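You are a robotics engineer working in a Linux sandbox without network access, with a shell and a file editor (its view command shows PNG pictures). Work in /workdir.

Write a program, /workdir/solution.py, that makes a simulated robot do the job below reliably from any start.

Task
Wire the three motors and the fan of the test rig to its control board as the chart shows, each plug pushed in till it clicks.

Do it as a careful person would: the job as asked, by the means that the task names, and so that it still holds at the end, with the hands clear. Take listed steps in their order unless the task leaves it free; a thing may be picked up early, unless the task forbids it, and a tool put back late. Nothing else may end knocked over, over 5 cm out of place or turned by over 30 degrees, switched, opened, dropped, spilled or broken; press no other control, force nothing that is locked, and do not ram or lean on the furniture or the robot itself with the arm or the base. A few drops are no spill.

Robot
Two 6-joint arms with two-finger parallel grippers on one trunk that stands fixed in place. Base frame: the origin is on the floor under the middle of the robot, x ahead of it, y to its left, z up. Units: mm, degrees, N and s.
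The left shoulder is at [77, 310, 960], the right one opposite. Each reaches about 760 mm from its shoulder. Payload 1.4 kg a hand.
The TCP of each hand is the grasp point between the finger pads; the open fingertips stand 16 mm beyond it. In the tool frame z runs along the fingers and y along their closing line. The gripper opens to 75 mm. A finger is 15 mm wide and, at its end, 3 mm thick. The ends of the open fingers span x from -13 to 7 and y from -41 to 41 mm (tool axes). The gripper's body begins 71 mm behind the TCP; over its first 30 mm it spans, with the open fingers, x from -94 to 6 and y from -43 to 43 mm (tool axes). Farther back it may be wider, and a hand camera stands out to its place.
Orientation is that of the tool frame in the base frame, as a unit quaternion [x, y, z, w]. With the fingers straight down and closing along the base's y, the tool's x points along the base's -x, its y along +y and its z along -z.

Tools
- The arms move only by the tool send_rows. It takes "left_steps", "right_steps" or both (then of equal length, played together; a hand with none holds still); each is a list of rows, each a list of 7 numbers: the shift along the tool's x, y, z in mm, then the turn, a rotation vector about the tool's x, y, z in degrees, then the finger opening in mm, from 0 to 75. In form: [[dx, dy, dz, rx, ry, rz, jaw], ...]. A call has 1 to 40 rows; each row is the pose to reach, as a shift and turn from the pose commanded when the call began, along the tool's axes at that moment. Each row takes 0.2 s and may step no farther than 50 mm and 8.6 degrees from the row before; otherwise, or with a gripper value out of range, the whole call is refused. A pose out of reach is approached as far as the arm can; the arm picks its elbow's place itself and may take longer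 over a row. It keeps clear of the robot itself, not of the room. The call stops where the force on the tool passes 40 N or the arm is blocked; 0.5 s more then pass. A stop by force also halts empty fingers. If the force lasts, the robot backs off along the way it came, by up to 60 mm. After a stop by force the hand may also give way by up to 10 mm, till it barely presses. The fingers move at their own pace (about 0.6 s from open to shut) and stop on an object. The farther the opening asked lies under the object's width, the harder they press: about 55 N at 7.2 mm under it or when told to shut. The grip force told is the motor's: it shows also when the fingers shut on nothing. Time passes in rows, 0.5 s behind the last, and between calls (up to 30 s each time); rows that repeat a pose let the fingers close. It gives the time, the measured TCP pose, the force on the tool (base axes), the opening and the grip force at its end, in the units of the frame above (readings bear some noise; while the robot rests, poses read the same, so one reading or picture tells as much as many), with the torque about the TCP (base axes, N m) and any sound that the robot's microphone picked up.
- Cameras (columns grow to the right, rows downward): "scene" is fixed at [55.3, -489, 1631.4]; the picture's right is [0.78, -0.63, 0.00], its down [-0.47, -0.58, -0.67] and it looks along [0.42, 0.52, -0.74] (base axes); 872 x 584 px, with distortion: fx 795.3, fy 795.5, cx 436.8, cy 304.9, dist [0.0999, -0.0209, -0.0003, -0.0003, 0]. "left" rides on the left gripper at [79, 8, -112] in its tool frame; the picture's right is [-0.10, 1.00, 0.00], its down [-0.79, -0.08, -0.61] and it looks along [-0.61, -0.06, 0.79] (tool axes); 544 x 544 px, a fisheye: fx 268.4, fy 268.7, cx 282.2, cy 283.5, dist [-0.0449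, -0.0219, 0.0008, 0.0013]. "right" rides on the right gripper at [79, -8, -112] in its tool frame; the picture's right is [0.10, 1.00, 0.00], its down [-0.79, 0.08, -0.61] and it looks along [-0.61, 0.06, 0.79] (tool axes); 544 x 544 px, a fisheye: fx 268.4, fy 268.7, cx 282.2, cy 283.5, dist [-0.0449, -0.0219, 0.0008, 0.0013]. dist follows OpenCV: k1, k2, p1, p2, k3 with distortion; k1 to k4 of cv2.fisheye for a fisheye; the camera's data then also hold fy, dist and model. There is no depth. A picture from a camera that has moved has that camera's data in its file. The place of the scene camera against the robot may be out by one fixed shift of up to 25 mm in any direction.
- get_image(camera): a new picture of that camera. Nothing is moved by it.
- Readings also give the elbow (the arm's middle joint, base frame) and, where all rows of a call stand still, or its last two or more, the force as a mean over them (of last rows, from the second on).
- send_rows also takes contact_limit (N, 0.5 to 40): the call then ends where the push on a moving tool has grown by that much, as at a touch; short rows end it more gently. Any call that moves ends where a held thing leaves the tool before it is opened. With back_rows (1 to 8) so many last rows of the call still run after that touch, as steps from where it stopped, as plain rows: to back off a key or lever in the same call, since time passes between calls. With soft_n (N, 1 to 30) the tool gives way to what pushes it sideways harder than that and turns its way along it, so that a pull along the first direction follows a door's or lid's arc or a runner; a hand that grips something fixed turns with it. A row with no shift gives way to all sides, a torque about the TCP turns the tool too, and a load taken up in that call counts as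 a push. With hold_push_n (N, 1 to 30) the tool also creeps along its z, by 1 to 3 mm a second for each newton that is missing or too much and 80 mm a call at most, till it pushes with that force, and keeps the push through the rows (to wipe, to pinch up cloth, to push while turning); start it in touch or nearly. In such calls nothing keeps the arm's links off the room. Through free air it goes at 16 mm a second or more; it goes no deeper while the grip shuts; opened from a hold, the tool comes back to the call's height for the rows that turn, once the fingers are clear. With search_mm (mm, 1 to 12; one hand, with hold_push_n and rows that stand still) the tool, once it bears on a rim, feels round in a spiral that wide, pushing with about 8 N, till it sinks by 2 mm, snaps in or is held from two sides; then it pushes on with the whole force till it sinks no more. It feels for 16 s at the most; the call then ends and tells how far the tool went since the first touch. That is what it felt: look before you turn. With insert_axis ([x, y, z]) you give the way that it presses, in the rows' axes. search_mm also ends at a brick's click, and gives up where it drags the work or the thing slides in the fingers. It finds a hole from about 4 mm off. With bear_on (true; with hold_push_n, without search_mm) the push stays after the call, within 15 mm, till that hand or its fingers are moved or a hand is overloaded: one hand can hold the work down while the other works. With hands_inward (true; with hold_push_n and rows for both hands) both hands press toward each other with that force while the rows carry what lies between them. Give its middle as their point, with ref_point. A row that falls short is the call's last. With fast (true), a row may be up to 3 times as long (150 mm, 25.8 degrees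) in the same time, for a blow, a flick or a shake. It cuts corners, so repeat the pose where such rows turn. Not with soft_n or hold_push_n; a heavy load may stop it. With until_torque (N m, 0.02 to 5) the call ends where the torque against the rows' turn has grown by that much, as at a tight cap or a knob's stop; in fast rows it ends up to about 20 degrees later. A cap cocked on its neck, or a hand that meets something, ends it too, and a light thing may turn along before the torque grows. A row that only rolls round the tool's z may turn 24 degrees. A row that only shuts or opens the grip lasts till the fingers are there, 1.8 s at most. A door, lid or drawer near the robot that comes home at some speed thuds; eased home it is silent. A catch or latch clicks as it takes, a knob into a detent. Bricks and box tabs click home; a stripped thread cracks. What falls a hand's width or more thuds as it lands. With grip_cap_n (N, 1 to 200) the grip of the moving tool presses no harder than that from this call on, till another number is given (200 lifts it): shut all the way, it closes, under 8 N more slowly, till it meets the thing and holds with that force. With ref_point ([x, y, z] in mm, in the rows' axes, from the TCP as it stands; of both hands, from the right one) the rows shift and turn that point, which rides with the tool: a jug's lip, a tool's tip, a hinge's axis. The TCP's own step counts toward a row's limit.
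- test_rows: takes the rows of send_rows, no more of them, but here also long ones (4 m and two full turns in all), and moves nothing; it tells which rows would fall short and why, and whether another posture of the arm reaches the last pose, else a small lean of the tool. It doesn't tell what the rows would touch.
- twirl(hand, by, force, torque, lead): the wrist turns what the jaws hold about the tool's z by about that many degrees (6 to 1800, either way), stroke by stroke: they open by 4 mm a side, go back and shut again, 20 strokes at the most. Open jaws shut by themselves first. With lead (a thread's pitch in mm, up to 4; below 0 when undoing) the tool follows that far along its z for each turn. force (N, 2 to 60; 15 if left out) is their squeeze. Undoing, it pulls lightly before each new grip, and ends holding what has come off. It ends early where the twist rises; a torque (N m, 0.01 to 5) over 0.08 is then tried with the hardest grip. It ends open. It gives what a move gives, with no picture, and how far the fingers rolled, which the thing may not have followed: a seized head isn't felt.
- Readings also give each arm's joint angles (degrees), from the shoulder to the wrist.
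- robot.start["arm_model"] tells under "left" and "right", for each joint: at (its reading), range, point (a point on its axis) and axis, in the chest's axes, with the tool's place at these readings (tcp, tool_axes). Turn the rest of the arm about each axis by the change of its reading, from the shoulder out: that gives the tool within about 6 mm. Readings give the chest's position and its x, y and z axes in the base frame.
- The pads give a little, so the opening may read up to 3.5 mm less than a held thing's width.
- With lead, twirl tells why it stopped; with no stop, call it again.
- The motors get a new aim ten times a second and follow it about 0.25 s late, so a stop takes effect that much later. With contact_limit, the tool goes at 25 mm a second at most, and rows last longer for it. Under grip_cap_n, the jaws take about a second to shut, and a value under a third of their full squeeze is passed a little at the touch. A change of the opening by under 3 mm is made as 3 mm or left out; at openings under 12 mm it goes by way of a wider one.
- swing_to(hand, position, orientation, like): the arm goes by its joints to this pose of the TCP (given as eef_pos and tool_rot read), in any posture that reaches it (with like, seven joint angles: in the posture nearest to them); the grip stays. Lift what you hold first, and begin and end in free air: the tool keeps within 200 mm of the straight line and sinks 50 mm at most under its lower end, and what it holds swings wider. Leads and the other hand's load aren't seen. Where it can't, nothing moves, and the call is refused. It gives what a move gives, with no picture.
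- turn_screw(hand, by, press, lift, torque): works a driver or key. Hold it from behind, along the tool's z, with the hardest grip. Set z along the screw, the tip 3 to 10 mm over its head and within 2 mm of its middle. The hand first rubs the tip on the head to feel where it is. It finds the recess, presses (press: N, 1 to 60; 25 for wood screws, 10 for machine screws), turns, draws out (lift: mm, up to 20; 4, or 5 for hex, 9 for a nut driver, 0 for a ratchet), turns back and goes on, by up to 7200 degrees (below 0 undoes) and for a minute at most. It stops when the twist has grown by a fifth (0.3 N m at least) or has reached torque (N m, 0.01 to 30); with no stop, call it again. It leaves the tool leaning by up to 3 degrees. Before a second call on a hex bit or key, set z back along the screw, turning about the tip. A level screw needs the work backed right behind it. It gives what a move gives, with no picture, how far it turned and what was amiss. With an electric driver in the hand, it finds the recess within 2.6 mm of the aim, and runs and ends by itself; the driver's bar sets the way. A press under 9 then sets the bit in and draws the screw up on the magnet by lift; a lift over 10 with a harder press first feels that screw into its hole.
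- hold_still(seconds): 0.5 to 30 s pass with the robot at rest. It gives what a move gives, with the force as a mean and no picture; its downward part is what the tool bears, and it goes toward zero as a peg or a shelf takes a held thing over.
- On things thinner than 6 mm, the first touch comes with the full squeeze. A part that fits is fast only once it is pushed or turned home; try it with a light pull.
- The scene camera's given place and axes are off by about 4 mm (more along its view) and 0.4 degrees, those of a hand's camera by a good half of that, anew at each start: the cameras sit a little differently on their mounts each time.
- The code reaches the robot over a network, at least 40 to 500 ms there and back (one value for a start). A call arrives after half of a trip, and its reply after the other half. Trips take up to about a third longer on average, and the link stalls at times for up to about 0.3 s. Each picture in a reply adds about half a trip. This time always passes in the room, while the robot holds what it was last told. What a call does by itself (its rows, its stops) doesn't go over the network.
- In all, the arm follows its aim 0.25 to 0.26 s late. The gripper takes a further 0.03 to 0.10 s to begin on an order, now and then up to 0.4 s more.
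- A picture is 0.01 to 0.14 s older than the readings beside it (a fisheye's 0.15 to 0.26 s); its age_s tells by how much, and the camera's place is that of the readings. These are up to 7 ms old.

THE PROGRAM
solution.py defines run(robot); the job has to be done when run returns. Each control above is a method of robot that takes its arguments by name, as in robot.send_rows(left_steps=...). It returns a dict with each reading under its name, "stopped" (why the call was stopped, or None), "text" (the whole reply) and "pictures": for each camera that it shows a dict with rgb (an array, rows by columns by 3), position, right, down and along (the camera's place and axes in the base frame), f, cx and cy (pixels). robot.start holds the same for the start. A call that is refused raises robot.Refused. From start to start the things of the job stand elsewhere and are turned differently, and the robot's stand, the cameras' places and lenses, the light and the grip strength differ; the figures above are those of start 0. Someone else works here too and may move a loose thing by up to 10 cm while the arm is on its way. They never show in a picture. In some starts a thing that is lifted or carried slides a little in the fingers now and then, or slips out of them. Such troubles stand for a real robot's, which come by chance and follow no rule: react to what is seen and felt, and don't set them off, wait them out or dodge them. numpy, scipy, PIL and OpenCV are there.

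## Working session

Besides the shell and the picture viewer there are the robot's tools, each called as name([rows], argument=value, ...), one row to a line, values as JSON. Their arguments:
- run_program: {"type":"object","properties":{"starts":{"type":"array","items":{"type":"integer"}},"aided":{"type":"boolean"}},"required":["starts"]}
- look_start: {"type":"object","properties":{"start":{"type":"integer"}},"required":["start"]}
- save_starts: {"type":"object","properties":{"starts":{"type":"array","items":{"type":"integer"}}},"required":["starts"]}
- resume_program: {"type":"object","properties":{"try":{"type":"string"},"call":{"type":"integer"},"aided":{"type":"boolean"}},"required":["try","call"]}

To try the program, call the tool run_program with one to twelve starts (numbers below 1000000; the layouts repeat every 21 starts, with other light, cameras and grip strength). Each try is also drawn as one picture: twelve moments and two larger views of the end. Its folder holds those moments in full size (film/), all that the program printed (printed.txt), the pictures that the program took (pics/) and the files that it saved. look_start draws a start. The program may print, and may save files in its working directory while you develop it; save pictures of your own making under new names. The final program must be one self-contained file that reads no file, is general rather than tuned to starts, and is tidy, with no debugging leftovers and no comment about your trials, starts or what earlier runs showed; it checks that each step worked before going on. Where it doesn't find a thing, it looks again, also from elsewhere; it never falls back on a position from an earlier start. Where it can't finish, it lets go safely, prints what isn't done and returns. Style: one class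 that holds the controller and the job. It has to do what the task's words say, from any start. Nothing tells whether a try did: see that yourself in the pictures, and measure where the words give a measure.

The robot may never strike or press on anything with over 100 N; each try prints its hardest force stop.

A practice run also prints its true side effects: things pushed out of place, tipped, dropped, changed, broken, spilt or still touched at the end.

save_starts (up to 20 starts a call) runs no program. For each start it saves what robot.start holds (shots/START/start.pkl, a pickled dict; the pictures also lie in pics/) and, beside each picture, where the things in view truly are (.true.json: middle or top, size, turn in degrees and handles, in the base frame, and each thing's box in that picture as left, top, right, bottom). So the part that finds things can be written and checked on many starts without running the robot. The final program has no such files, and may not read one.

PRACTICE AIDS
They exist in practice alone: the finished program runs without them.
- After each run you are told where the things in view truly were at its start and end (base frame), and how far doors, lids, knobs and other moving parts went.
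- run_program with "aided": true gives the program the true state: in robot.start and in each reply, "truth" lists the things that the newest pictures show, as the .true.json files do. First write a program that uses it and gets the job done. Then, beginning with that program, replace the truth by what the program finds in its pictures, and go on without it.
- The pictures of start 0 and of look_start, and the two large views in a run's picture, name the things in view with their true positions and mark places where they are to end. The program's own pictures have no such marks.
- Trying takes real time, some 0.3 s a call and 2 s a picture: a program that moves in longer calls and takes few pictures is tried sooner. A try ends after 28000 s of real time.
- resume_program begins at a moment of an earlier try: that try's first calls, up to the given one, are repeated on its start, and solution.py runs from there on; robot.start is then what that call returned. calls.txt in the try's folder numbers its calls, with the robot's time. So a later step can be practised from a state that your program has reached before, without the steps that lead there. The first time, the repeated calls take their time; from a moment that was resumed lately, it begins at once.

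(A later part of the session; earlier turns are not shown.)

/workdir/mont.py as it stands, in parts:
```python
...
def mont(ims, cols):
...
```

```bash
cd /workdir && ls -la && cat core.py
```

```text
total 310828
drwxr-xr-x  8 agent agent      4096 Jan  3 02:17 .
drwxr-xr-x 22 root  root       4096 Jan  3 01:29 ..
drwxr-xr-x  2 agent agent      4096 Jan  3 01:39 __pycache__
-rw-r--r--  1 agent agent      2153 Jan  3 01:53 ba.py
-rw-r--r--  1 agent agent 104967760 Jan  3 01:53 ba0.pkl
-rw-r--r--  1 agent agent 105432592 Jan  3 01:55 ba1.pkl
-rw-r--r--  1 agent agent     14487 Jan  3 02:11 core.py
-rw-r--r--  1 agent agent      2565 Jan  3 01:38 devlib.py
-rw-r--r--  1 agent agent       470 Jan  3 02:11 exp.py
-rw-r--r--  1 agent agent     11230 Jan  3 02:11 job.py
-rw-r--r--  1 agent agent      1288 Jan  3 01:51 model0.py
-rw-r--r--  1 agent agent      3343 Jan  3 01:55 model1.py
-rw-r--r--  1 agent agent       359 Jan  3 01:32 mont.py
-rw-r--r--  1 agent agent       894 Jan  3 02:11 off1.py
-rw-r--r--  1 agent agent       470 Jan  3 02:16 off2.py
-rw-r--r--  1 agent agent      1195 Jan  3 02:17 off3.py
drwxr-xr-x  2 agent agent      4096 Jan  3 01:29 pics
drwxr-xr-x  6 agent agent      4096 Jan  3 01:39 runs
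drwxr-xr-x 28 agent agent      4096 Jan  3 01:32 shots
-rw-r--r--  1 agent agent      1586 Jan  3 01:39 solution.py
drwxr-xr-x  3 agent agent      4096 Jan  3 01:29 start0
-rw-r--r--  1 agent agent 107759151 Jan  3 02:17 startviews.pkl
-rw-r--r--  1 agent agent       975 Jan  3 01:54 t1.py
-rw-r--r--  1 agent agent      2042 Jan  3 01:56 t2.py
-rw-r--r--  1 agent agent      3283 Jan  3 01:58 t3.py
-rw-r--r--  1 agent agent      7842 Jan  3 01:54 trk.py
drwxr-xr-x  2 agent agent      4096 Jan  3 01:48 view
"""Wires the three motors and the fan of the test rig to its control board.

The arms' readings are several degrees off, so every step is steered by the hand cameras: an edge
model of the rig gives the hand's true pose, and an edge model of the plug gives the plug's.

Frames (mm, 4x4 matrices). Rig: origin in the middle of the plate's top, x toward the sockets,
y to the left, z up. Plug: origin in the middle of its body's front face, x along its nose.
"""
import cv2
import numpy as np
from scipy.ndimage import correlate1d
from scipy.spatial.transform import Rotation

HANDS = {"left": 1, "right": -1}

# The chart: each lead with its sockets, from left to right.
CHART = {"red": ["motor X", "board X"], "green": ["motor Y", "board Y"],
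         "blue": ["board Z", "motor Z"], "yellow": ["board FAN"]}

# The rig's dimensions.
PLATE_HEIGHT = 754.0
FACE_X, SOCKET_Z = 83.5, 20.7
SOCKET_Y = {"motor Y": 244.9, "motor X": 149.9, "board X": 63.1, "board Y": 21.0,
            "board Z": -21.0, "board FAN": -63.0, "motor Z": -149.9}
BOARD_LETTERS = [  # strokes of X, Y, Z and FAN on the board's face: y, z to y, z
    (67.8, 46.8, 58.1, 33.6), (58.5, 46.7, 68.3, 33.4), (25.5, 46.8, 21.1, 38.9), (16.6, 46.9, 21, 39),
    (21, 39, 21, 33.2), (-15.8, 45.6, -26, 45.6), (-25.1, 45.4, -16, 34.5), (-15.5, 34.6, -26.5, 34.5),
    (-47.7, 46, -47.7, 33.8), (-47, 45.2, -55.5, 45.3), (-48, 39.6, -55, 39.5), (-60.7, 46.1, -57, 33.7),
    (-62.1, 46.1, -65.9, 33.9), (-70, 46, -70.1, 34), (-78.3, 46, -78, 34), (-70.9, 45.8, -77.7, 34.1)]
NOSE = 9.0

# How much of red, green and blue shows each material against its surroundings.
TINT = {"light": np.array([1, 1, 1]) / 3, "dark": np.array([-1, -1, -1]) / 3,
        "orange": np.array([.8, 0, -.8]), "grey": np.array([-.8, 0, .8]),
        "red": np.array([1, -.5, -.5]), "green": np.array([-.5, 1, -.5]),
        "blue": np.array([-.7, 0, .7]), "yellow": np.array([.4, .4, -.8])}
HUES = {"red": (0, 13), "green": (125, 35), "blue": (217, 22), "yellow": (47, 10)}

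TILT = 35.0
FINGERS_DOWN = np.diag([-1.0, 1, -1, 1])


def frame(shift=(0, 0, 0), turn=(0, 0, 0)):
    """The pose with this origin and this rotation vector (degrees)."""
    pose = np.eye(4)
    pose[:3, :3] = Rotation.from_rotvec(turn, degrees=True).as_matrix()
    pose[:3, 3] = shift
    return pose


def turn_of(pose):
    return Rotation.from_matrix(pose[:3, :3]).as_rotvec(degrees=True)


def heading(pose):
    return np.degrees(np.arctan2(pose[1, 0], pose[0, 0]))


def inverse(pose):
    return np.linalg.inv(pose)


def apply(pose, points):
    return np.asarray(points, float) @ pose[:3, :3].T + pose[:3, 3]


def unit(vectors):
    return vectors / (np.linalg.norm(vectors, axis=-1, keepdims=True) + 1e-12)


def project(picture, points):
    """Pixels of points that are given in the axes of a fisheye camera."""
    off = np.hypot(points[..., 0], points[..., 1]) + 1e-9
    angle = np.arctan2(off, points[..., 2])
    scale = angle * np.polyval([*picture["dist"][3::-1], 1], angle ** 2) / off
    return points[..., :2] * scale[..., None] * [picture["f"], picture["fy"]] + [picture["cx"], picture["cy"]]


def sample(image, pixels):
    """The image's values at an array of pixel places; zero outside it."""
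    flat = pixels.reshape(-1, 2).astype(np.float32)
    rows = np.pad(flat, ((0, 1024 - len(flat) % 1024), (0, 0))).reshape(-1, 1024, 2)
    values = cv2.remap(image, rows, None, cv2.INTER_LINEAR).reshape(-1, *image.shape[2:])
    return values[:len(flat)].reshape(*pixels.shape[:-1], *image.shape[2:])


def edge(start, end, out, tint, face, other=None, line=False, pitch=1.5, trim=1.2):
    """Points along one edge of a model. It shows where just one of its two faces is seen.

    The tint lies on the side opposite to `out`, or, with `line`, on the edge itself.
    """
    start, end, face = (np.array(a, float) for a in (start, end, face))
    length = np.linalg.norm(end - start)
    trim = min(trim, length / 3)
    count = max(1, round((length - 2 * trim) / pitch))
    along = (end - start) / length
    steps = trim + (length - 2 * trim) * (np.arange(count) + .5) / count
    shared = dict(along=along, out=out, tint=TINT[tint], face=face, other=-face if other is None else other,
                  line=line, flat=other is None, span=min(pitch, length))
    points = {key: np.repeat(np.array([value], float), count, 0) for key, value in shared.items()}
    return {"at": start + steps[:, None] * along, **points}


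def join(models):
    return {key: np.concatenate([model[key] for model in models]) for key in models[0]}


def pick(model, chosen):
    return {key: values[chosen] for key, values in model.items()}


def ring(corners, normal, tint, **options):
    """The rim of a flat convex patch."""
    corners = np.array(corners, float)
    return join([edge(a, b, (a + b) / 2 - corners.mean(0), tint, normal, **options)
                 for a, b in zip(corners, np.roll(corners, -1, 0))])


def prism(outline, back, front, tint, **options):
    """The edges of a body with a regular or rectangular outline (y, z) that runs along x."""
    corners = np.c_[np.zeros(len(outline)), outline]
    following = np.roll(corners, -1, 0)
    faces = unit((corners + following) / 2 - corners.mean(0))
    x = np.array([1.0, 0, 0])
    edges = []
    for a, b, face, before in zip(corners, following, faces, np.roll(faces, 1, 0)):
        edges.append(edge(a + back * x, a + front * x, face + before, tint, face, before, **options))
        for end, cap in ((back, -x), (front, x)):
            edges.append(edge(a + end * x, b + end * x, face + cap, tint, face, cap, **options))
    return join(edges)


def rectangle(a, b, half_a, half_b):
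    return np.array([a, b]) + np.array([(-1, -1), (1, -1), (1, 1), (-1, 1)]) * [half_a, half_b]


def circle(a, b, radius, corners):
    angles = 2 * np.pi * (np.arange(corners) + .5) / corners
    return np.array([a, b]) + radius * np.c_[np.cos(angles), np.sin(angles)]


def corners_of(low, high):
    return np.array(np.meshgrid(*zip(low, high)), float).reshape(3, -1).T


def rig_model():
    """The edges of the plate, the labels, the motors' socket blocks and the control board."""
    up, front = np.array([0, 0, 1.0]), np.array([-1.0, 0, 0])

    def on_face(outline):
        return np.c_[np.full(len(outline), FACE_X), outline]

    def label(y, half):
        return ring(np.c_[rectangle(70.4, y, 6.6, half), np.zeros(4)], up, "light")

    board = prism(rectangle(0, 25.2, 88.9, 24.8), FACE_X, FACE_X + 60, "dark")
    parts = [pick(board, (board["at"][:, 0] == FACE_X) & (board["at"][:, 2] < 49) | (board["at"][:, 2] < .5)),
             label(-248.4, 13.8), edge((-142, -328, 0), (-142, 329, 0), front, "grey", up, pitch=6)]
    for y in (329, -328):
        side = np.array([0, np.sign(y), 0])
        parts.append(edge((-142, y, 0), (140, y, 0), side, "grey", up, side, pitch=6))
    for name, y in SOCKET_Y.items():
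        if name.startswith("motor"):
            block = prism(rectangle(y, 22.65, 18.45, 22.65), FACE_X, FACE_X + 13.1, "orange")
            parts += [pick(block, (block["at"][:, 0] == FACE_X) | (block["at"][:, 2] > 45)), label(y, 25.2),
                      ring(on_face(rectangle(y, SOCKET_Z, 7.3, 4.4)), front, "grey")]
        else:
            outline = circle(y, SOCKET_Z, 3.7, 8) if name == "board FAN" else rectangle(y, SOCKET_Z, 6.9, 3.9)
            parts.append(ring(on_face(outline), front, "light", line=True))
    for y0, z0, y1, z1 in BOARD_LETTERS:
        parts.append(edge((FACE_X, y0, z0), (FACE_X, y1, z1), (0, z1 - z0, y0 - y1), "light", front, line=True))
    return join(parts)


def rig_blocks():
    """The boxes (low corner, high corner) that hide parts of the rig behind them."""
    motors = [y for name, y in SOCKET_Y.items() if name.startswith("motor")]
    return [((FACE_X, -88.5, .6), (FACE_X + 60, 88.5, 50))] + \
        [((FACE_X, y - 18, .2), (FACE_X + 13, y + 18, 45)) for y in motors] + \
        [((FACE_X + 15, y - 21, 0), (FACE_X + 57, y + 21, 43)) for y in motors]


def plug_model(colour):
    """The outline of a plug's coloured body, but for where its cable leaves it."""
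    if colour == "yellow":
        body = prism(circle(0, 0, 6.65, 24), -26.3, 0, colour, pitch=1)
    else:
        body = prism(rectangle(0, 0, 8.2, 5.3), -24, 0, colour, pitch=1)
    x, y, _ = body["at"].T
    return pick(body, (x > -23.9) | (abs(y) > 4.2))


def finger_model(gap):
    """The fingers' outlines in the tool frame, as the hand's camera sees them."""
    inner = [((5, 0, 15.1), (-6, 0, 15.1)), ((-4.9, 0, 16), (-16.2, 0, 3.5)), ((-16.8, 0, 3.5), (-43.3, 0, -38))]
    outer = [((5, 2.7, 15), (6, 6.6, -12)), ((6.5, 8.3, -18), (10, 16.7, -48))]
    return join([edge(*((np.array(ends) + (0, gap / 2, 0)) * (1, side, 1)), (0, side * way, 0), "dark", (1, 0, 0))
                 for side in (1, -1) for way, edges in ((-1, inner), (1, outer)) for ends in edges])


def hand_solids(gap):
    """Convex parts that enclose the fingers and the gripper's body, in the tool frame."""
    finger = np.array([(6, 0, 16), (-6, 0, 16), (6, 3, 16), (-6, 3, 16), (-18, 0, 3), (-60, 0, -62),
                       (13, 0, -66), (11, 18, -50), (13, 20, -68), (-60, 20, -66)]) + (0, gap / 2, 0)
    return [finger, finger * (1, -1, 1), corners_of((-90, -45, -85), (10, 45, -66)),
            corners_of((-75, -30, -200), (-15, 30, -85))]


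def free_mask(picture, solids, margin):
    """One where the picture shows the scene past these convex solids (camera axes), else zero."""
    mask = np.zeros(picture["rgb"].shape[:2], np.uint8)
    cv2.circle(mask, (round(picture["cx"]), round(picture["cy"])), round(1.02 * picture["f"]), 1, -1)
    for solid in solids:
        if (solid[:, 2] > 0).all():
            cv2.fillConvexPoly(mask, cv2.convexHull(project(picture, solid).round().astype(np.int32)), 0)
    return cv2.erode(mask, np.ones((2 * margin + 1,) * 2, np.uint8)).astype(np.float32)


def in_sight(model, picture, pose, mask, blocks=()):
    """The model's points that the camera sees, with their pixels, edge directions and weights."""
    sight = inverse(pose)[:3, 3] - model["at"]
    facing, other = ((unit(sight) * model[key]).sum(1) for key in ("face", "other"))
    points = apply(pose, model["at"])
    seen = (facing * other < 0) & ((facing > .15) | (model["flat"] == 0)) & (points[:, 2] > 20)
    seen &= sample(mask, project(picture, points)) > .99
    for low, high in blocks:
        reach = (np.array([low, high])[:, None] - model["at"]) / (sight + 1e-9)
        enter, leave = reach.min(0).max(1), reach.max(0).min(1)
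        seen &= (leave < enter + .002) | (leave < .002)
    part = pick(model, seen)
    pixel, ahead, beside = (project(picture, apply(pose, part["at"] + .1 * unit(step)))
                            for step in (np.zeros(3), part["along"], part["out"]))
    tangent = unit(ahead - pixel)
    normal = tangent[:, ::-1] * (-1, 1)
    normal *= np.sign(((beside - pixel) * normal).sum(1))[:, None]
    weight = np.minimum(1, np.linalg.norm(ahead - pixel, axis=1) * 10 * part["span"] / 3)
    return dict(part, pixel=pixel, tangent=tangent, normal=normal, weight=weight)


def trace(image, part, radius):
    """Seeks each point's edge across its line. Gives the pixels found and how clear they are (0 to 1)."""
    offsets = np.arange(-radius - 2.5, radius + 2.6, .5)
    across = part["pixel"][:, None] + offsets[:, None] * part["normal"][:, None]
    colours = sum(sample(image, across + k * part["tangent"][:, None]) for k in (-1, 0, 1)) / 3
    profile = np.einsum("ndc,nc->nd", colours, part["tint"])
    x = np.arange(-5, 6) / 2
    step, ridge = -x * np.exp(-x * x / 1.62), (1 - x * x / 1.96) * np.exp(-x * x / 3.92)
    answers = [correlate1d(profile, k / k[k > 0].sum(), 1) for k in (step, ridge - ridge.mean())]
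    answer, offsets = np.where(part["line"][:, None] > 0, answers[1], answers[0])[:, 4:-4], offsets[5:-5]
    before, middle, after = answer[:, :-2], answer[:, 1:-1], answer[:, 2:]
    peaks = np.where((middle > before) & (middle >= after), middle * np.exp(-.7 * (offsets / radius) ** 2), 0)
    best = np.arange(len(peaks)), peaks.argmax(1)
    bend = np.minimum(before[best] - 2 * middle[best] + after[best], -1e-6)
    found = peaks[best] > 0
    offset = np.where(found, offsets[best[1]] + .25 * (before[best] - after[best]) / bend, 0)
    return part["pixel"] + offset[:, None] * part["normal"], found * np.clip((middle[best] - 2) / 10, 0, 1)


def fit(picture, model, place, spread, radii, mask, blocks=()):
    """Fits a model to a picture. `place` gives the model's pose in the camera's axes for six numbers,
    which are expected to lie within `spread` of zero.

    Gives these numbers, the share of the edges in sight that match, and the numbers' covariance.
    """
    image = picture["rgb"].astype(np.float32)
    prior = np.diag(1 / np.array(spread, float) ** 2)
    state, share, information = np.zeros(6), 0.0, prior
    for radius in radii:
        part = in_sight(model, picture, place(state), mask, blocks)
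        if part["weight"].sum() < 6:
            return state, 0.0, np.linalg.inv(prior)
        found, clear = trace(image, part, radius)
        scale = max(radius / 5, .45)

        def misses(x):
            return ((found - project(picture, apply(place(x), part["at"]))) * part["normal"]).sum(1)

        miss = misses(state)
        slope = np.stack([(miss - misses(state + step)) * 1e3 for step in np.eye(6) * 1e-3], 1)
        for _ in range(3):
            weight = clear * part["weight"] / (1 + (miss / scale) ** 2) / (2 * scale) ** 2
            information = slope.T @ (slope * weight[:, None]) + prior
            state = state + np.linalg.solve(information, slope.T @ (weight * miss) - prior @ state)
            miss = misses(state)
        share = np.average((clear > .1) & (abs(miss) < 1), weights=part["weight"])
    return state, share, np.linalg.inv(information)


def scores(picture, part, poses, mask, blur):
    """How well the edges in `part` would suit the picture at each of these poses."""
    image = cv2.GaussianBlur(picture["rgb"].astype(np.float32), (0, 0), blur)
    pixels = project(picture, part["at"] @ poses[:, :3, :3].transpose(0, 2, 1) + poses[:, None, :3, 3])
    step = 1.5 * blur * part["normal"]
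    contrast = np.einsum("hnc,nc->hn", sample(image, pixels - step) - sample(image, pixels + step), part["tint"])
    return (np.clip(contrast, -10, 20) * sample(mask, pixels)) @ (part["weight"] * (part["line"] == 0))
```

```bash
cd /workdir && cat job.py && cat exp.py && cat off1.py && cat mont.py && cat devlib.py
```

```text
class Wiring:
    """The controller of both arms and the job that they do."""

    def __init__(self, robot):
        self.robot = robot
        self.reply = robot.start
        self.model = rig_model()
        self.rig = frame((420, 0, PLATE_HEIGHT))
        self.aim = {hand: self.reading(hand) for hand in HANDS}
        self.jaw = {hand: self.gap(hand) for hand in HANDS}
        self.mount = {hand: inverse(self.aim[hand]) @ self.camera(robot.start["pictures"][hand]) for hand in HANDS}
        self.offset = {hand: np.zeros(3) for hand in HANDS}
        self.twist = {hand: np.eye(4) for hand in HANDS}
        self.sightings = {hand: [] for hand in HANDS}
        self.held = None
        self.plugged = []

    # Readings and moves

    def reading(self, hand):
        """The hand's pose in the base frame, as its motors tell it."""
        turn = Rotation.from_quat(self.reply[hand + "_tool_rot"]).as_rotvec(degrees=True)
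        return frame(self.reply[hand + "_eef_pos"], turn)

    def gap(self, hand):
        return self.reply[hand + "_finger_gap"]

    def pose(self, hand):
        """The hand's true pose in the rig's frame: its reading, put right by the last look."""
        return frame(self.offset[hand]) @ inverse(self.rig) @ self.reading(hand) @ self.twist[hand]

    def as_read(self, hand, pose):
        """What the motors would tell at this true pose in the rig's frame."""
        return self.rig @ frame(-self.offset[hand]) @ pose @ inverse(self.twist[hand])

    def rows(self, hand, goal, pace, rest):
        way = inverse(self.aim[hand]) @ goal
        change = np.r_[way[:3, 3], turn_of(way)]
        count = int(np.ceil(max(np.linalg.norm(change[:3]) / pace, np.linalg.norm(change[3:]) / 6, 1e-6)))
        count = min(count, 40 - rest)
        return [[*map(float, change * min(1, (k + 1) / count)), float(self.jaw[hand])] for k in range(count + rest)]

    def send(self, hand, goal, pace=30, rest=1, **options):
        """Commands a pose in the base frame."""
        self.reply = self.robot.send_rows(**{hand + "_steps": self.rows(hand, goal, pace, rest)}, **options)
        self.aim[hand] = self.reading(hand) if self.reply["stopped"] else goal
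        return not self.reply["stopped"]

    def move(self, hand, goal, **options):
        """Commands a true pose in the rig's frame."""
        return self.send(hand, self.as_read(hand, goal), **options)

    def nudge(self, hand, goal, **options):
        """Like move, but it also makes up for how far the hand rests from its command."""
        wanted, now = self.as_read(hand, goal), self.reading(hand)
        aim = wanted @ inverse(now) @ self.aim[hand]
        aim[:3, 3] = self.aim[hand][:3, 3] + wanted[:3, 3] - now[:3, 3]
        return self.send(hand, aim, **options)

    # Seeing

    @staticmethod
    def camera(picture):
        axes = np.array([picture["right"], picture["down"], picture["along"]], float).T
        return frame(picture["position"], Rotation.from_matrix(axes).as_rotvec(degrees=True))

    def picture(self, hand):
        return self.robot.get_image(camera=hand)["pictures"][hand]

    def calibrate(self, hand, picture):
        """Finds by the fingers' outlines where the camera sits on the hand."""
        mount = self.mount[hand]
        state, share, _ = fit(picture, finger_model(self.gap(hand)), lambda x: inverse(mount @ frame(x[:3], x[3:])),
                              (1.5, 1.5, 2.5, .15, .15, .15), (10, 6, 4, 2, 2), free_mask(picture, [], 2))
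        if share > .5:
            self.mount[hand] = mount @ frame(state[:3], state[3:])
        return share > .5

    def masks(self, hand, picture):
        """Where the picture shows the rig, and where it may show loose plugs."""
        to_camera = inverse(self.mount[hand])
        solids = [apply(to_camera, solid) for solid in hand_solids(self.gap(hand))]
        loose = free_mask(picture, solids, 2)
        if self.held is not None:
            solids.append(apply(to_camera @ self.held, corners_of((-32, -9, -7), (NOSE, 9, 7))))
        return free_mask(picture, solids, 4), loose

    def blocks(self):
        return rig_blocks() + [((FACE_X - 30, SOCKET_Y[name] - 10, SOCKET_Z - 8),
                                (FACE_X + 1, SOCKET_Y[name] + 10, SOCKET_Z + 8)) for name in self.plugged]

    def match_rig(self, hand, picture, mask, guess, spread, radii):
        """Fits the hand's true pose from a guess. Gives the pose and the share of edges that match."""
        state, share, _ = fit(picture, self.model, lambda x: inverse(guess @ frame(x[:3], x[3:]) @ self.mount[hand]),
                              np.repeat(spread, 3), radii, mask, self.blocks())
        return guess @ frame(state[:3], state[3:]), share

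    def turned_to_rig(self, hand, picture, mask, guess):
        """The guess, with the camera turned so that the rig's edges suit the picture best."""
        seen = inverse(guess @ self.mount[hand])
        part = pick(in_sight(self.model, picture, seen, mask, self.blocks()), slice(None, None, 3))
        turns = np.mgrid[-9:10, -9:10, -6:7:2].reshape(3, -1).T
        poses = np.tile(np.eye(4), (len(turns), 1, 1))
        poses[:, :3, :3] = Rotation.from_rotvec(turns, degrees=True).as_matrix()
        poses = poses @ seen
        return inverse(self.mount[hand] @ poses[scores(picture, part, poses, mask, 2).argmax()])

    def shifted_to_rig(self, hand, picture, mask):
        """Guesses of the hand's pose for the likeliest places of the rig on the table."""
        guesses = []
        shifts = np.mgrid[-200:201:10, -400:401:10, 0:1].reshape(3, -1).T
        for yaw in range(-24, 25, 6):
            rig = frame((420, self.reading(hand)[1, 3] / 2, PLATE_HEIGHT), (0, 0, yaw))
            seen = inverse(self.reading(hand) @ self.mount[hand]) @ rig
            part = pick(in_sight(self.model, picture, seen, np.ones_like(mask)), slice(None, None, 4))
            poses = np.tile(seen, (len(shifts), 1, 1))
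            poses[:, :3, 3] += shifts @ seen[:3, :3].T
            score = scores(picture, part, poses, mask, 4)
            guesses.append((score.max(), inverse(self.mount[hand] @ poses[score.argmax()])))
        return [guess for _, guess in sorted(guesses, key=lambda pair: -pair[0])[:3]]

    def look(self, hand, picture=None):
        """Takes a picture and finds the hand's true pose in it. Gives the view, or None."""
        picture = picture or self.picture(hand)
        mask, loose = self.masks(hand, picture)
        guess, known = self.pose(hand), any(self.sightings.values())
        pose, share = guess, 0
        if self.sightings[hand]:
            pose, share = self.match_rig(hand, picture, mask, guess, (4, 2), (8, 5, 3, 2, 2))
        for wide in ([False] if known else []) + [True]:
            if share < .7:
                for start in self.shifted_to_rig(hand, picture, mask) if wide else [guess]:
                    start = self.turned_to_rig(hand, picture, mask, start)
                    trial = self.match_rig(hand, picture, mask, start, (25, 6), (12, 12, 8, 8, 5, 3, 2, 2))
                    pose, share = max((pose, share), trial, key=lambda pair: pair[1])
        self.share = share
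        if share < .55:
            return None
        self.note_sighting(hand, pose)
        return dict(picture=picture, mask=loose, seen=inverse(pose @ self.mount[hand]))

    def note_sighting(self, hand, pose):
        """Renews the rig's place in the base frame and what the hand's readings are off by."""
        reading = self.reading(hand)
        if self.sightings[hand] and np.linalg.norm((pose - self.pose(hand))[:3, 3]) > 25:
            self.sightings = {name: [] for name in HANDS}
        self.sightings[hand].append((reading, pose))
        pairs = [pair for pairs in self.sightings.values() for pair in pairs]
        read, true = (np.array([complex(*pair[k][:2, 3]) for pair in pairs]) for k in (0, 1))
        by_axes = np.mean([np.exp(1j * np.radians(heading(a @ inverse(b)))) for a, b in pairs])
        turn = np.mean((read - read.mean()) * (true - true.mean()).conj()) + 20 ** 2 * by_axes
        middle = read.mean() - true.mean() * turn / abs(turn)
        self.rig = frame((middle.real, middle.imag, PLATE_HEIGHT), (0, 0, np.angle(turn, deg=True)))
        for name in HANDS:
            if self.sightings[name]:
                reading, pose = self.sightings[name][-1]
                reading = inverse(self.rig) @ reading
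                self.offset[name] = (pose - reading)[:3, 3]
                self.twist[name] = frame(turn=turn_of(inverse(reading) @ pose))

    def lying_plugs(self, view, colour):
        """The poses of this colour's loose plugs in a view, in the rig's frame."""
        picture, seen = view["picture"], view["seen"]
        height = 7.1 if colour == "yellow" else 6.2
        grid = np.mgrid[-230:78, -450:451, 0:1].squeeze().transpose(1, 2, 0) + (0, 0, height)
        points = apply(seen, grid)
        pixels = project(picture, points)
        shown = (sample(view["mask"], pixels) > .5) & (points[..., 2] > 0)
        top = sample(picture["rgb"].astype(np.float32), pixels)
        plate = shown & (abs(grid[..., 1]) < 320) & (grid[..., 0] > -135)
        if not plate.any():
            return []
        hue, fullness, value = cv2.split(cv2.cvtColor(top / np.median(top[plate], 0), cv2.COLOR_RGB2HSV))
        middle, width = HUES[colour]
        painted = shown & (abs((hue - middle + 180) % 360 - 180) < width) & (fullness > .42) & (value > .22)
        bodies = cv2.morphologyEx(painted.astype(np.uint8), cv2.MORPH_OPEN,
                                  cv2.getStructuringElement(cv2.MORPH_ELLIPSE, (11, 11)))
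        _, _, stats, centres = cv2.connectedComponentsWithStats(bodies)
        plugs = []
        for (column, row), area in zip(centres[1:], stats[1:, cv2.CC_STAT_AREA]):
            if area > 150:
                plug, share = self.match_lying(view, colour, grid[round(row), round(column)])
                self.shares.append(round(share, 2))
                if share > .55:
                    plugs.append(plug)
        return sorted(plugs, key=lambda plug: -plug[1, 3])

    def match_lying(self, view, colour, middle):
        """Fits a plug that lies on the plate with its body's middle near this point."""
        picture, seen, model = view["picture"], view["seen"], plug_model(colour)
        image = picture["rgb"].astype(np.float32)
        trials = []
        for yaw in range(0, 180, 30):
            start = frame(middle, (0, 0, yaw))
            state, share, _ = fit(picture, model, lambda x: seen @ start @ frame(x[:3], x[3:]) @ frame((12, 0, 0)),
                                  (4, 4, .1, .2, .2, 20), (8, 5, 3, 2), view["mask"])
            trials.append((share, start @ frame(state[:3], state[3:])))
        share, body = max(trials, key=lambda pair: pair[0])
        half = 13.15 if colour == "yellow" else 12
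        body = body @ frame((12 - half, 0, 0))
        ends = [[(way * (half + x), y, 2.5) for x in (3, 4.5, 6) for y in (-1.5, 0, 1.5)] for way in (1, -1)]
        ahead, behind = sample(image, project(picture, apply(seen @ body, ends))).mean((1, 2))
        return body @ frame(turn=(0, 0, 0 if ahead > behind else 180)) @ frame((half, 0, 0)), share
def run(robot):
    w=Wiring(robot); w.shares=[]
    for h,s in HANDS.items():
        w.jaw[h]=75
        w.send(h,frame((300,s*280,960),(0,-10,0))@FINGERS_DOWN)
    for h in HANDS:
        p=w.picture(h); print('cal',w.calibrate(h,p),w.mount[h][:3,3]); v=w.look(h,p); print(h,w.share,w.rig[:3,3],heading(w.rig),w.offset[h],turn_of(w.twist[h]))
        for c in CHART: print(c,[(q[:3,3].round(1),round(heading(q),1)) for q in w.lying_plugs(v,c)],w.shares); w.shares=[]
import pickle,glob,time,json,sys
exec(open('core.py').read()+open('job.py').read())
np.set_printoptions(suppress=True,linewidth=170,precision=1)
class R: pass
for s in list(range(24))+[42,63]:
    r=R(); r.start=pickle.load(open(f'shots/{s}/start.pkl','rb')); 
    T={tuple(t['centre']) for c in('scene','left','right') for t in json.load(open(f'shots/{s}/pics/000_{c}.true.json'))['things'] if 'plug' in t['name']}
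    c=np.mean([t for t in T],0)
    for h in HANDS:
        w=Wiring(r); w.shares=[]; t=time.time(); p=r.start['pictures'][h]; ok=w.calibrate(h,p); v=w.look(h,p)
        print(s,h,ok,round(w.share,2),'dy',round(c[1]-40-w.reading(h)[1,3]),w.rig[:2,3]-c[:2]+[14,40],round(heading(w.rig),1),round(time.time()-t,1),end=' ')
        if v: print([(k[0],int(q[0,3]),int(q[1,3]),int(heading(q))) for k in CHART for q in w.lying_plugs(v,k)],round(time.time()-t,1))
        else: print()
import cv2, numpy as np, sys
def mont(ims, cols):
    h=max(i.shape[0] for i in ims); w=max(i.shape[1] for i in ims)
    rows=(len(ims)+cols-1)//cols
    M=np.zeros((rows*h,cols*w,3),np.uint8)
    for k,i in enumerate(ims):
        if i.ndim==2: i=np.dstack([i]*3)
        M[(k//cols)*h:(k//cols)*h+i.shape[0],(k%cols)*w:(k%cols)*w+i.shape[1]]=i
    return M
import numpy as np, pickle, cv2
from scipy.spatial.transform import Rotation as Rot
DOWN=np.array([[-1.,0,0],[0,1,0],[0,0,-1]])
def Rz(d): return Rot.from_euler('z',d,degrees=True).as_matrix()
def Ry(d): return Rot.from_euler('y',d,degrees=True).as_matrix()
def Rx(d): return Rot.from_euler('x',d,degrees=True).as_matrix()
class Dev:
    def __init__(s,robot):
        s.r=robot; s.last=robot.start; s.log=[]
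        s.cmd={h:s.read(h) for h in('left','right')}
        s.jaw={h:s.last[h+'_finger_gap'] for h in('left','right')}
    def read(s,h):
        return np.array(s.last[h+'_eef_pos'],float),Rot.from_quat(s.last[h+'_tool_rot']).as_matrix()
    def note(s,kind,rep,**k):
        s.log.append(dict(kind=kind,rep=rep,cmd={h:(c[0].copy(),c[1].copy()) for h,c in s.cmd.items()},**k))
    def move(s,h,p,R,jaw=None,step=30,rstep=6,hold=0,quiet=False,**kw):
        p=np.array(p,float); p0,R0=s.cmd[h]
        if jaw is not None: s.jaw[h]=jaw
        d=R0.T@(p-p0); rv=Rot.from_matrix(R0.T@R).as_rotvec(degrees=True)
        n=int(max(1,np.ceil(np.linalg.norm(d)/step),np.ceil(np.linalg.norm(rv)/rstep)))
        rows=[[*(d*k/n),*(rv*k/n),s.jaw[h]] for k in list(range(1,n+1))+[n]*hold]
        rows=[[float(x) for x in r] for r in rows]
        rep=s.r.send_rows(**{h+'_steps':rows},**kw)
        s.cmd[h]=(p,R); s.last=rep; s.note('move',rep,hand=h)
        q,Q=s.read(h)
        if not quiet: print(h,'t',rep['time_s'],'cmd',p.round(1),'err',(q-p).round(1),'rot',Rot.from_matrix(Q@R.T).as_rotvec(degrees=True).round(2),'F',rep[h+'_contact_force'],'gap',rep[h+'_finger_gap'],rep['stopped'],list(rep.get('pictures',{})))
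        return rep
    def pic(s,c):
        rep=s.r.get_image(camera=c); s.note('pic',rep,cam=c); return rep['pictures'][c]
    def save(s,n='log.pkl'):
        pickle.dump(s.log,open(n,'wb'))
def cam_pose(p): 
    C=np.array([p['right'],p['down'],p['along']],float).T
    U,_,V=np.linalg.svd(C); return U@V,np.array(p['position'],float)
def proj_cam(p,X):
    k=p['dist']
    if p.get('model')=='fisheye':
        r=np.hypot(X[...,0],X[...,1])+1e-12; th=np.arctan2(r,X[...,2]); t2=th*th
        s=th*(1+t2*(k[0]+t2*(k[1]+t2*(k[2]+t2*k[3]))))/r
        return np.stack([p['f']*X[...,0]*s+p['cx'],p['fy']*X[...,1]*s+p['cy']],-1)
    x=X[...,0]/X[...,2]; y=X[...,1]/X[...,2]; r2=x*x+y*y; g=1+r2*(k[0]+r2*(k[1]+r2*k[4]))
    return np.stack([p['f']*(x*g+2*k[2]*x*y+k[3]*(r2+2*x*x))+p['cx'],p['fy']*(y*g+k[2]*(r2+2*y*y)+2*k[3]*x*y)+p['cy']],-1)
def proj(p,X,pose=None):
    C,t=pose or cam_pose(p); return proj_cam(p,(np.asarray(X,float)-t)@C)
```

View /workdir/start0/pics/000_scene.png

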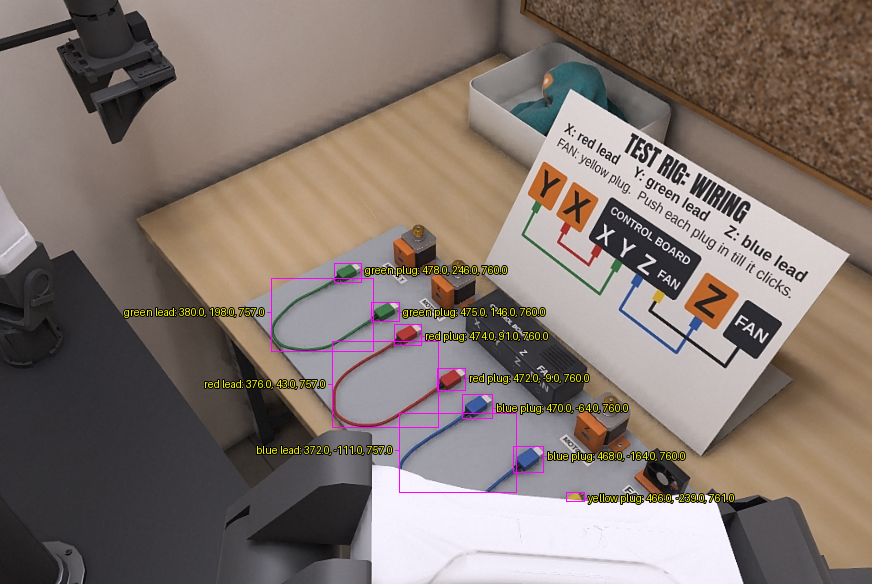

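```bash
cd /workdir && cat off2.py off3.py; ls view runs runs/005_start1 runs/005_start1/pics | head -150; cat shots/0/pics/000_scene.true.json | head -c 3500; sed -n 1,30p trk.py
```

```text
import pickle,glob,time,json,sys,os
exec(open('core.py').read()+open('job.py').read())
np.set_printoptions(suppress=True,linewidth=170,precision=2)
class R: pass
out=[]
for s in list(range(24))+[42,63]:
    r=R(); r.start=pickle.load(open(f'shots/{s}/start.pkl','rb')); 
    for h in HANDS:
        w=Wiring(r); w.shares=[]; p=r.start['pictures'][h]; ok=w.calibrate(h,p); v=w.look(h,p); v['name']=f'{s}{h[0]}'; out.append(v)
pickle.dump(out,open('startviews.pkl','wb'))
import pickle
exec(open('core.py').read()+open('job.py').read())
np.set_printoptions(suppress=True,linewidth=170,precision=2)
V=pickle.load(open('startviews.pkl','rb'))
pts={'green':[(10,285,11),(10,185,11)],'red':[(10,130,11),(10,30,11)],'blue':[(10,-25,11),(10,-125,11)],'yellow':[(10,-200,12)],'wood':[(0,360,-14),(0,-360,-14),(-60,360,-14)],'orange':[(88,150,45),(88,245,45),(83,150,10),(83,-150,10)],'nose':[(27,130,9),(27,30,9),(27,-25,9)],'relief':[(-6.5,130,8),(-6.5,30,8),(-6.5,-25,8)],'pin':[(28,-200,8)]}
D={k:[] for k in pts}
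for v in V:
    im=v['picture']['rgb'].astype(np.float32); g=np.mgrid[-130:60:4,-320:320:4,0:1].reshape(3,-1).T; q=project(v['picture'],apply(v['seen'],g)); ok=sample(v['mask'],q)>.9
    ref=np.median(sample(im,q)[ok],0)
    for k,P in pts.items():
        X=apply(v['seen'],P); q=project(v['picture'],X)
        for c,m,x in zip(sample(im,q),sample(v['mask'],q),X):
            if m>.9 and np.linalg.norm(x)<550: D[k].append(np.r_[cv2.cvtColor((c/ref).astype(np.float32)[None,None],cv2.COLOR_RGB2HSV)[0,0],c/ref])
for k,a in D.items():
    a=np.array(a); a[:,0]=(a[:,0]+60)%360-60; print(k,len(a),np.percentile(a,2,0),np.median(a,0),np.percentile(a,98,0))
runs:
003_start1
004_start1
005_start1
005_start9

runs/005_start1:
calls.txt
film
film.png
log.pkl
pics
printed.txt
solution.py

runs/005_start1/pics:
000_left.json
000_left.png
000_right.json
000_right.png
000_scene.json
000_scene.png
004_left.json
004_left.png
007_left.json
007_left.png
009_left.json
009_left.png
011_left.json
011_left.png
014_left.json
014_left.png
016_left.json
016_left.png
018_left.json
018_left.png
021_left.json
021_left.png
023_left.json
023_left.png
025_left.json
025_left.png
028_left.json
028_left.png
030_left.json
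030_left.png
032_left.json
032_left.png
035_left.json
035_left.png
037_left.json
037_left.png
039_left.json
039_left.png
042_left.json
042_left.png
044_left.json
044_left.png
046_left.json
046_left.png
049_left.json
049_left.png
051_left.json
051_left.png
053_left.json
053_left.png
056_left.json
056_left.png
058_left.json
058_left.png
062_left.json
062_left.png
064_left.json
064_left.png
066_left.json
066_left.png
068_left.json
068_left.png
070_left.json
070_left.png
073_left.json
073_left.png
075_left.json
075_left.png
077_left.json
077_left.png
079_left.json
079_left.png
081_left.json
081_left.png
084_left.json
084_left.png
086_left.json
086_left.png
088_left.json
088_left.png
090_left.json
090_left.png
092_left.json
092_left.png
095_left.json
095_left.png
097_left.json
097_left.png
099_left.json
099_left.png
101_left.json
101_left.png
103_left.json
103_left.png
106_left.json
106_left.png
108_left.json
108_left.png
110_left.json
110_left.png
112_left.json
112_left.png
114_left.json
114_left.png
117_left.json
117_left.png
119_left.json
119_left.png
121_left.json
121_left.png
123_left.json
123_left.png
125_left.json
125_left.png
128_left.json
128_left.png
130_left.json
130_left.png
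132_left.json
132_left.png
134_left.json
134_left.png
136_left.json
136_left.png
139_left.json
139_left.png
141_left.json
141_left.png
147_right.json
147_right.png
150_right.json
150_right.png
152_right.json
152_right.png
{"time_s": 0.0, "things": [{"name": "green lead", "centre": [380.0, 198.0, 757.0], "corners": [[342.0, 165.0, 756.0], [452.0, 146.0, 760.0], [454.0, 246.0, 760.0], [334.0, 230.0, 756.0]], "top_z": 760.0, "box": [271, 278, 373, 351]}, {"name": "green plug", "centre": [478.0, 246.0, 760.0], "size": [17.0, 12.0, 35.0], "yaw": -91.0, "tilt": 90, "foot_top_z": [754.0, 766.0], "box": [334, 263, 361, 282]}, {"name": "green plug", "centre": [475.0, 146.0, 760.0], "size": [17.0, 12.0, 35.0], "yaw": -91.0, "tilt": 90, "foot_top_z": [754.0, 766.0], "box": [371, 302, 399, 321]}, {"name": "red lead", "centre": [376.0, 43.0, 757.0], "corners": [[448.0, -9.0, 760.0], [450.0, 91.0, 760.0], [339.0, 80.0, 756.0], [329.0, 14.0, 756.0]], "top_z": 760.0, "box": [332, 341, 438, 427]}, {"name": "red plug", "centre": [474.0, 91.0, 760.0], "size": [17.0, 12.0, 35.0], "yaw": -91.0, "tilt": 90, "foot_top_z": [754.0, 766.0], "box": [394, 324, 421, 345]}, {"name": "red plug", "centre": [472.0, -9.0, 760.0], "size": [17.0, 12.0, 35.0], "yaw": -91.0, "tilt": 90, "foot_top_z": [754.0, 766.0], "box": [437, 368, 465, 390]}, {"name": "blue lead", "centre": [372.0, -111.0, 757.0], "corners": [[337.0, -149.0, 756.0], [444.0, -164.0, 760.0], [447.0, -64.0, 760.0], [337.0, -69.0, 756.0]], "top_z": 760.0, "box": [399, 413, 516, 492]}, {"name": "blue plug", "centre": [470.0, -64.0, 760.0], "size": [17.0, 12.0, 35.0], "yaw": -91.0, "tilt": 90, "foot_top_z": [754.0, 766.0], "box": [462, 394, 492, 418]}, {"name": "blue plug", "centre": [468.0, -164.0, 760.0], "size": [17.0, 12.0, 35.0], "yaw": -91.0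, "tilt": 90, "foot_top_z": [754.0, 766.0], "box": [513, 446, 543, 472]}, {"name": "fan lead", "centre": [406.0, -297.0, 756.0], "corners": [[546.0, -312.0, 758.0], [546.0, -312.0, 758.0], [337.0, -250.0, 756.0], [335.0, -316.0, 756.0]], "top_z": 761.0}, {"name": "yellow plug", "centre": [466.0, -239.0, 761.0], "size": [14.0, 14.0, 36.0], "yaw": -91.0, "tilt": 90, "foot_top_z": [754.0, 768.0], "box": [566, 492, 584, 501]}]}"""dev tracker + model for bundle adjustment"""
import numpy as np, cv2, pickle
from devlib import *
CH={'lum':[1/3,1/3,1/3],'orange':[.8,0,-.8],'red':[1,-.5,-.5],'green':[-.5,1,-.5],'blue':[-.7,0,.7],'yellow':[.4,.4,-.8]}
CHN=list(CH); CHM=np.array([CH[k] for k in CHN],np.float32)
def sample(img,xy):
    sh=xy.shape[:-1]; m=xy.reshape(-1,2).astype(np.float32); n=len(m); w=1024; pad=(-n)%w
    m=np.vstack([m,np.zeros((pad,2),np.float32)]).reshape(-1,w,2)
    o=cv2.remap(img,m[...,0],m[...,1],cv2.INTER_LINEAR)
    return o.reshape(-1,*img.shape[2:])[:n].reshape(*sh,*img.shape[2:])
def unproj(p,xy):
    xy=np.asarray(xy,float); x=(xy[...,0]-p['cx'])/p['f']; y=(xy[...,1]-p['cy'])/p['fy']; rd=np.hypot(x,y)+1e-12; k=p['dist']; th=rd.copy()
    for _ in range(12): t2=th*th; th=rd/(1+t2*(k[0]+t2*(k[1]+t2*(k[2]+t2*k[3]))))
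    return np.stack([x/rd*np.sin(th),y/rd*np.sin(th),np.cos(th)],-1)
def load(run):
    L=pickle.load(open(run+'/log.pkl','rb')); out=[]; last=None
    for e in L:
        if e['kind']=='rig': c,yaw=e['c'],e['yaw']
        elif e['kind']=='move': last=e
        elif e['kind']=='pic' and e['cam']!='scene':
            p=e['rep']['pictures'][e['cam']]; h=e['cam']; C,t=cam_pose(p); A=Rz(yaw)
            r=last['rep']
            out.append(dict(p=p,hand=h,read=(A.T@C,A.T@(t-c-[0,0,754])),gap=r[h+'_finger_gap'],q=r[h+'_joint angles'],
               tool=(A.T@Rot.from_quat(r[h+'_tool_rot']).as_matrix(),A.T@(np.array(r[h+'_eef_pos'])-c-[0,0,754])),cmd=last['cmd'][h],run=run))
    return out
E3=np.eye(3)
def seg(a,b,out,ch,n1,n2=None,ridge=False,own=-1,tag='',sgn=1):
    return dict(a=np.array(a,float),b=np.array(b,float),out=np.array(out,float),ch=CHN.index(ch),n1=np.array(n1,float),n2=np.array(n2 if n2 is not None else -np.array(n1),float),flat=n2 is None,ridge=ridge,own=own,tag=tag,sgn=sgn)
def box(lo,hi,ch,own,tag,sgn=1,keep=lambda n1,n2:True):
    B=np.array([lo,hi],float); S=[]
```

```bash
cd /workdir && python -c "
import cv2,glob
from mont import mont
f=sorted(glob.glob('runs/005_start1/pics/*_left.png'))
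print(len(f))
ims=[cv2.imread(x)[::-1,::-1] for x in f[1:62:7]]
cv2.imwrite('view/a.png',mont(ims,3))
"; sed -n 1,12p runs/005_start1/calls.txt; cat runs/005_start1/solution.py
```

```text
62
1 0.8 s send_rows
2 2.4 s send_rows
3 3.6 s send_rows
4 3.8 s get_image
5 5.4 s send_rows
6 5.5 s get_image
7 7.2 s send_rows
8 7.3 s get_image
9 9.8 s send_rows
10 9.9 s get_image
11 11.6 s send_rows
12 11.7 s get_image
import sys; sys.path.insert(0,'/workdir')
from devlib import *
def rig_from_truth(tr):
    pl=[t for t in tr if t['name'].endswith('plug')]
    pl.sort(key=lambda t:-t['centre'][1])
    V=np.array([285,185,130,30,-25,-125,-200.]); P=np.array([t['centre'][:2] for t in pl])
    a=np.polyfit(V,P,1); yaw=np.degrees(np.arctan2(-a[0][0],a[0][1]))
    return np.r_[a[1],0]-Rz(yaw)@[14,0,0],yaw
def run(robot):
    d=Dev(robot)
    c,yaw=rig_from_truth(robot.start['truth']); A=Rz(yaw); print(c,yaw)
    d.log.append(dict(kind='rig',c=c,yaw=yaw))
    P=lambda u,v,z: c+A@np.array([u,v,z])
    try:
        d.move('right',[280,-450,980],DOWN)
        for h,vs in (('left',[270,215,150,90,40,-10]),('right',[-290,-200,-150,-80,-30,30])):
            d.move(h,P(20,vs[0],900),A@Ry(-20)@DOWN)
            for i,v in enumerate(vs):
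                sg=1 if i%2 else -1
                for (u,z,tilt,yw) in [(20,880,15,0),(10,800,30,0),(45,795,38,sg*12),(60,860,5,-sg*8) if abs(v)>100 else (70,860,22,-sg*8)]:
                    d.move(h,P(u,v,z),A@Rz(yw)@Ry(-tilt)@DOWN,hold=2); d.pic(h)
            v=vs[2]
            d.move(h,P(40,v,860),A@Ry(-30)@DOWN)
            p=P(40,v,795); d.move(h,p,A@Ry(-30)@DOWN,hold=1);d.pic(h)
            if h=='left':
              for ax in range(3):
                for s in [1,1,1,1,1,1,-1,-1,-1,-1,-1,-1]:
                    p=p.copy(); p[ax]+=s*0.7
                    d.move(h,p,A@Ry(-30)@DOWN,hold=1); d.pic(h)
            d.move(h,P(20,v,900),A@Ry(-20)@DOWN)
            d.move(h,[280,450 if h=='left' else -450,980],DOWN)
    finally:
        d.save()
```

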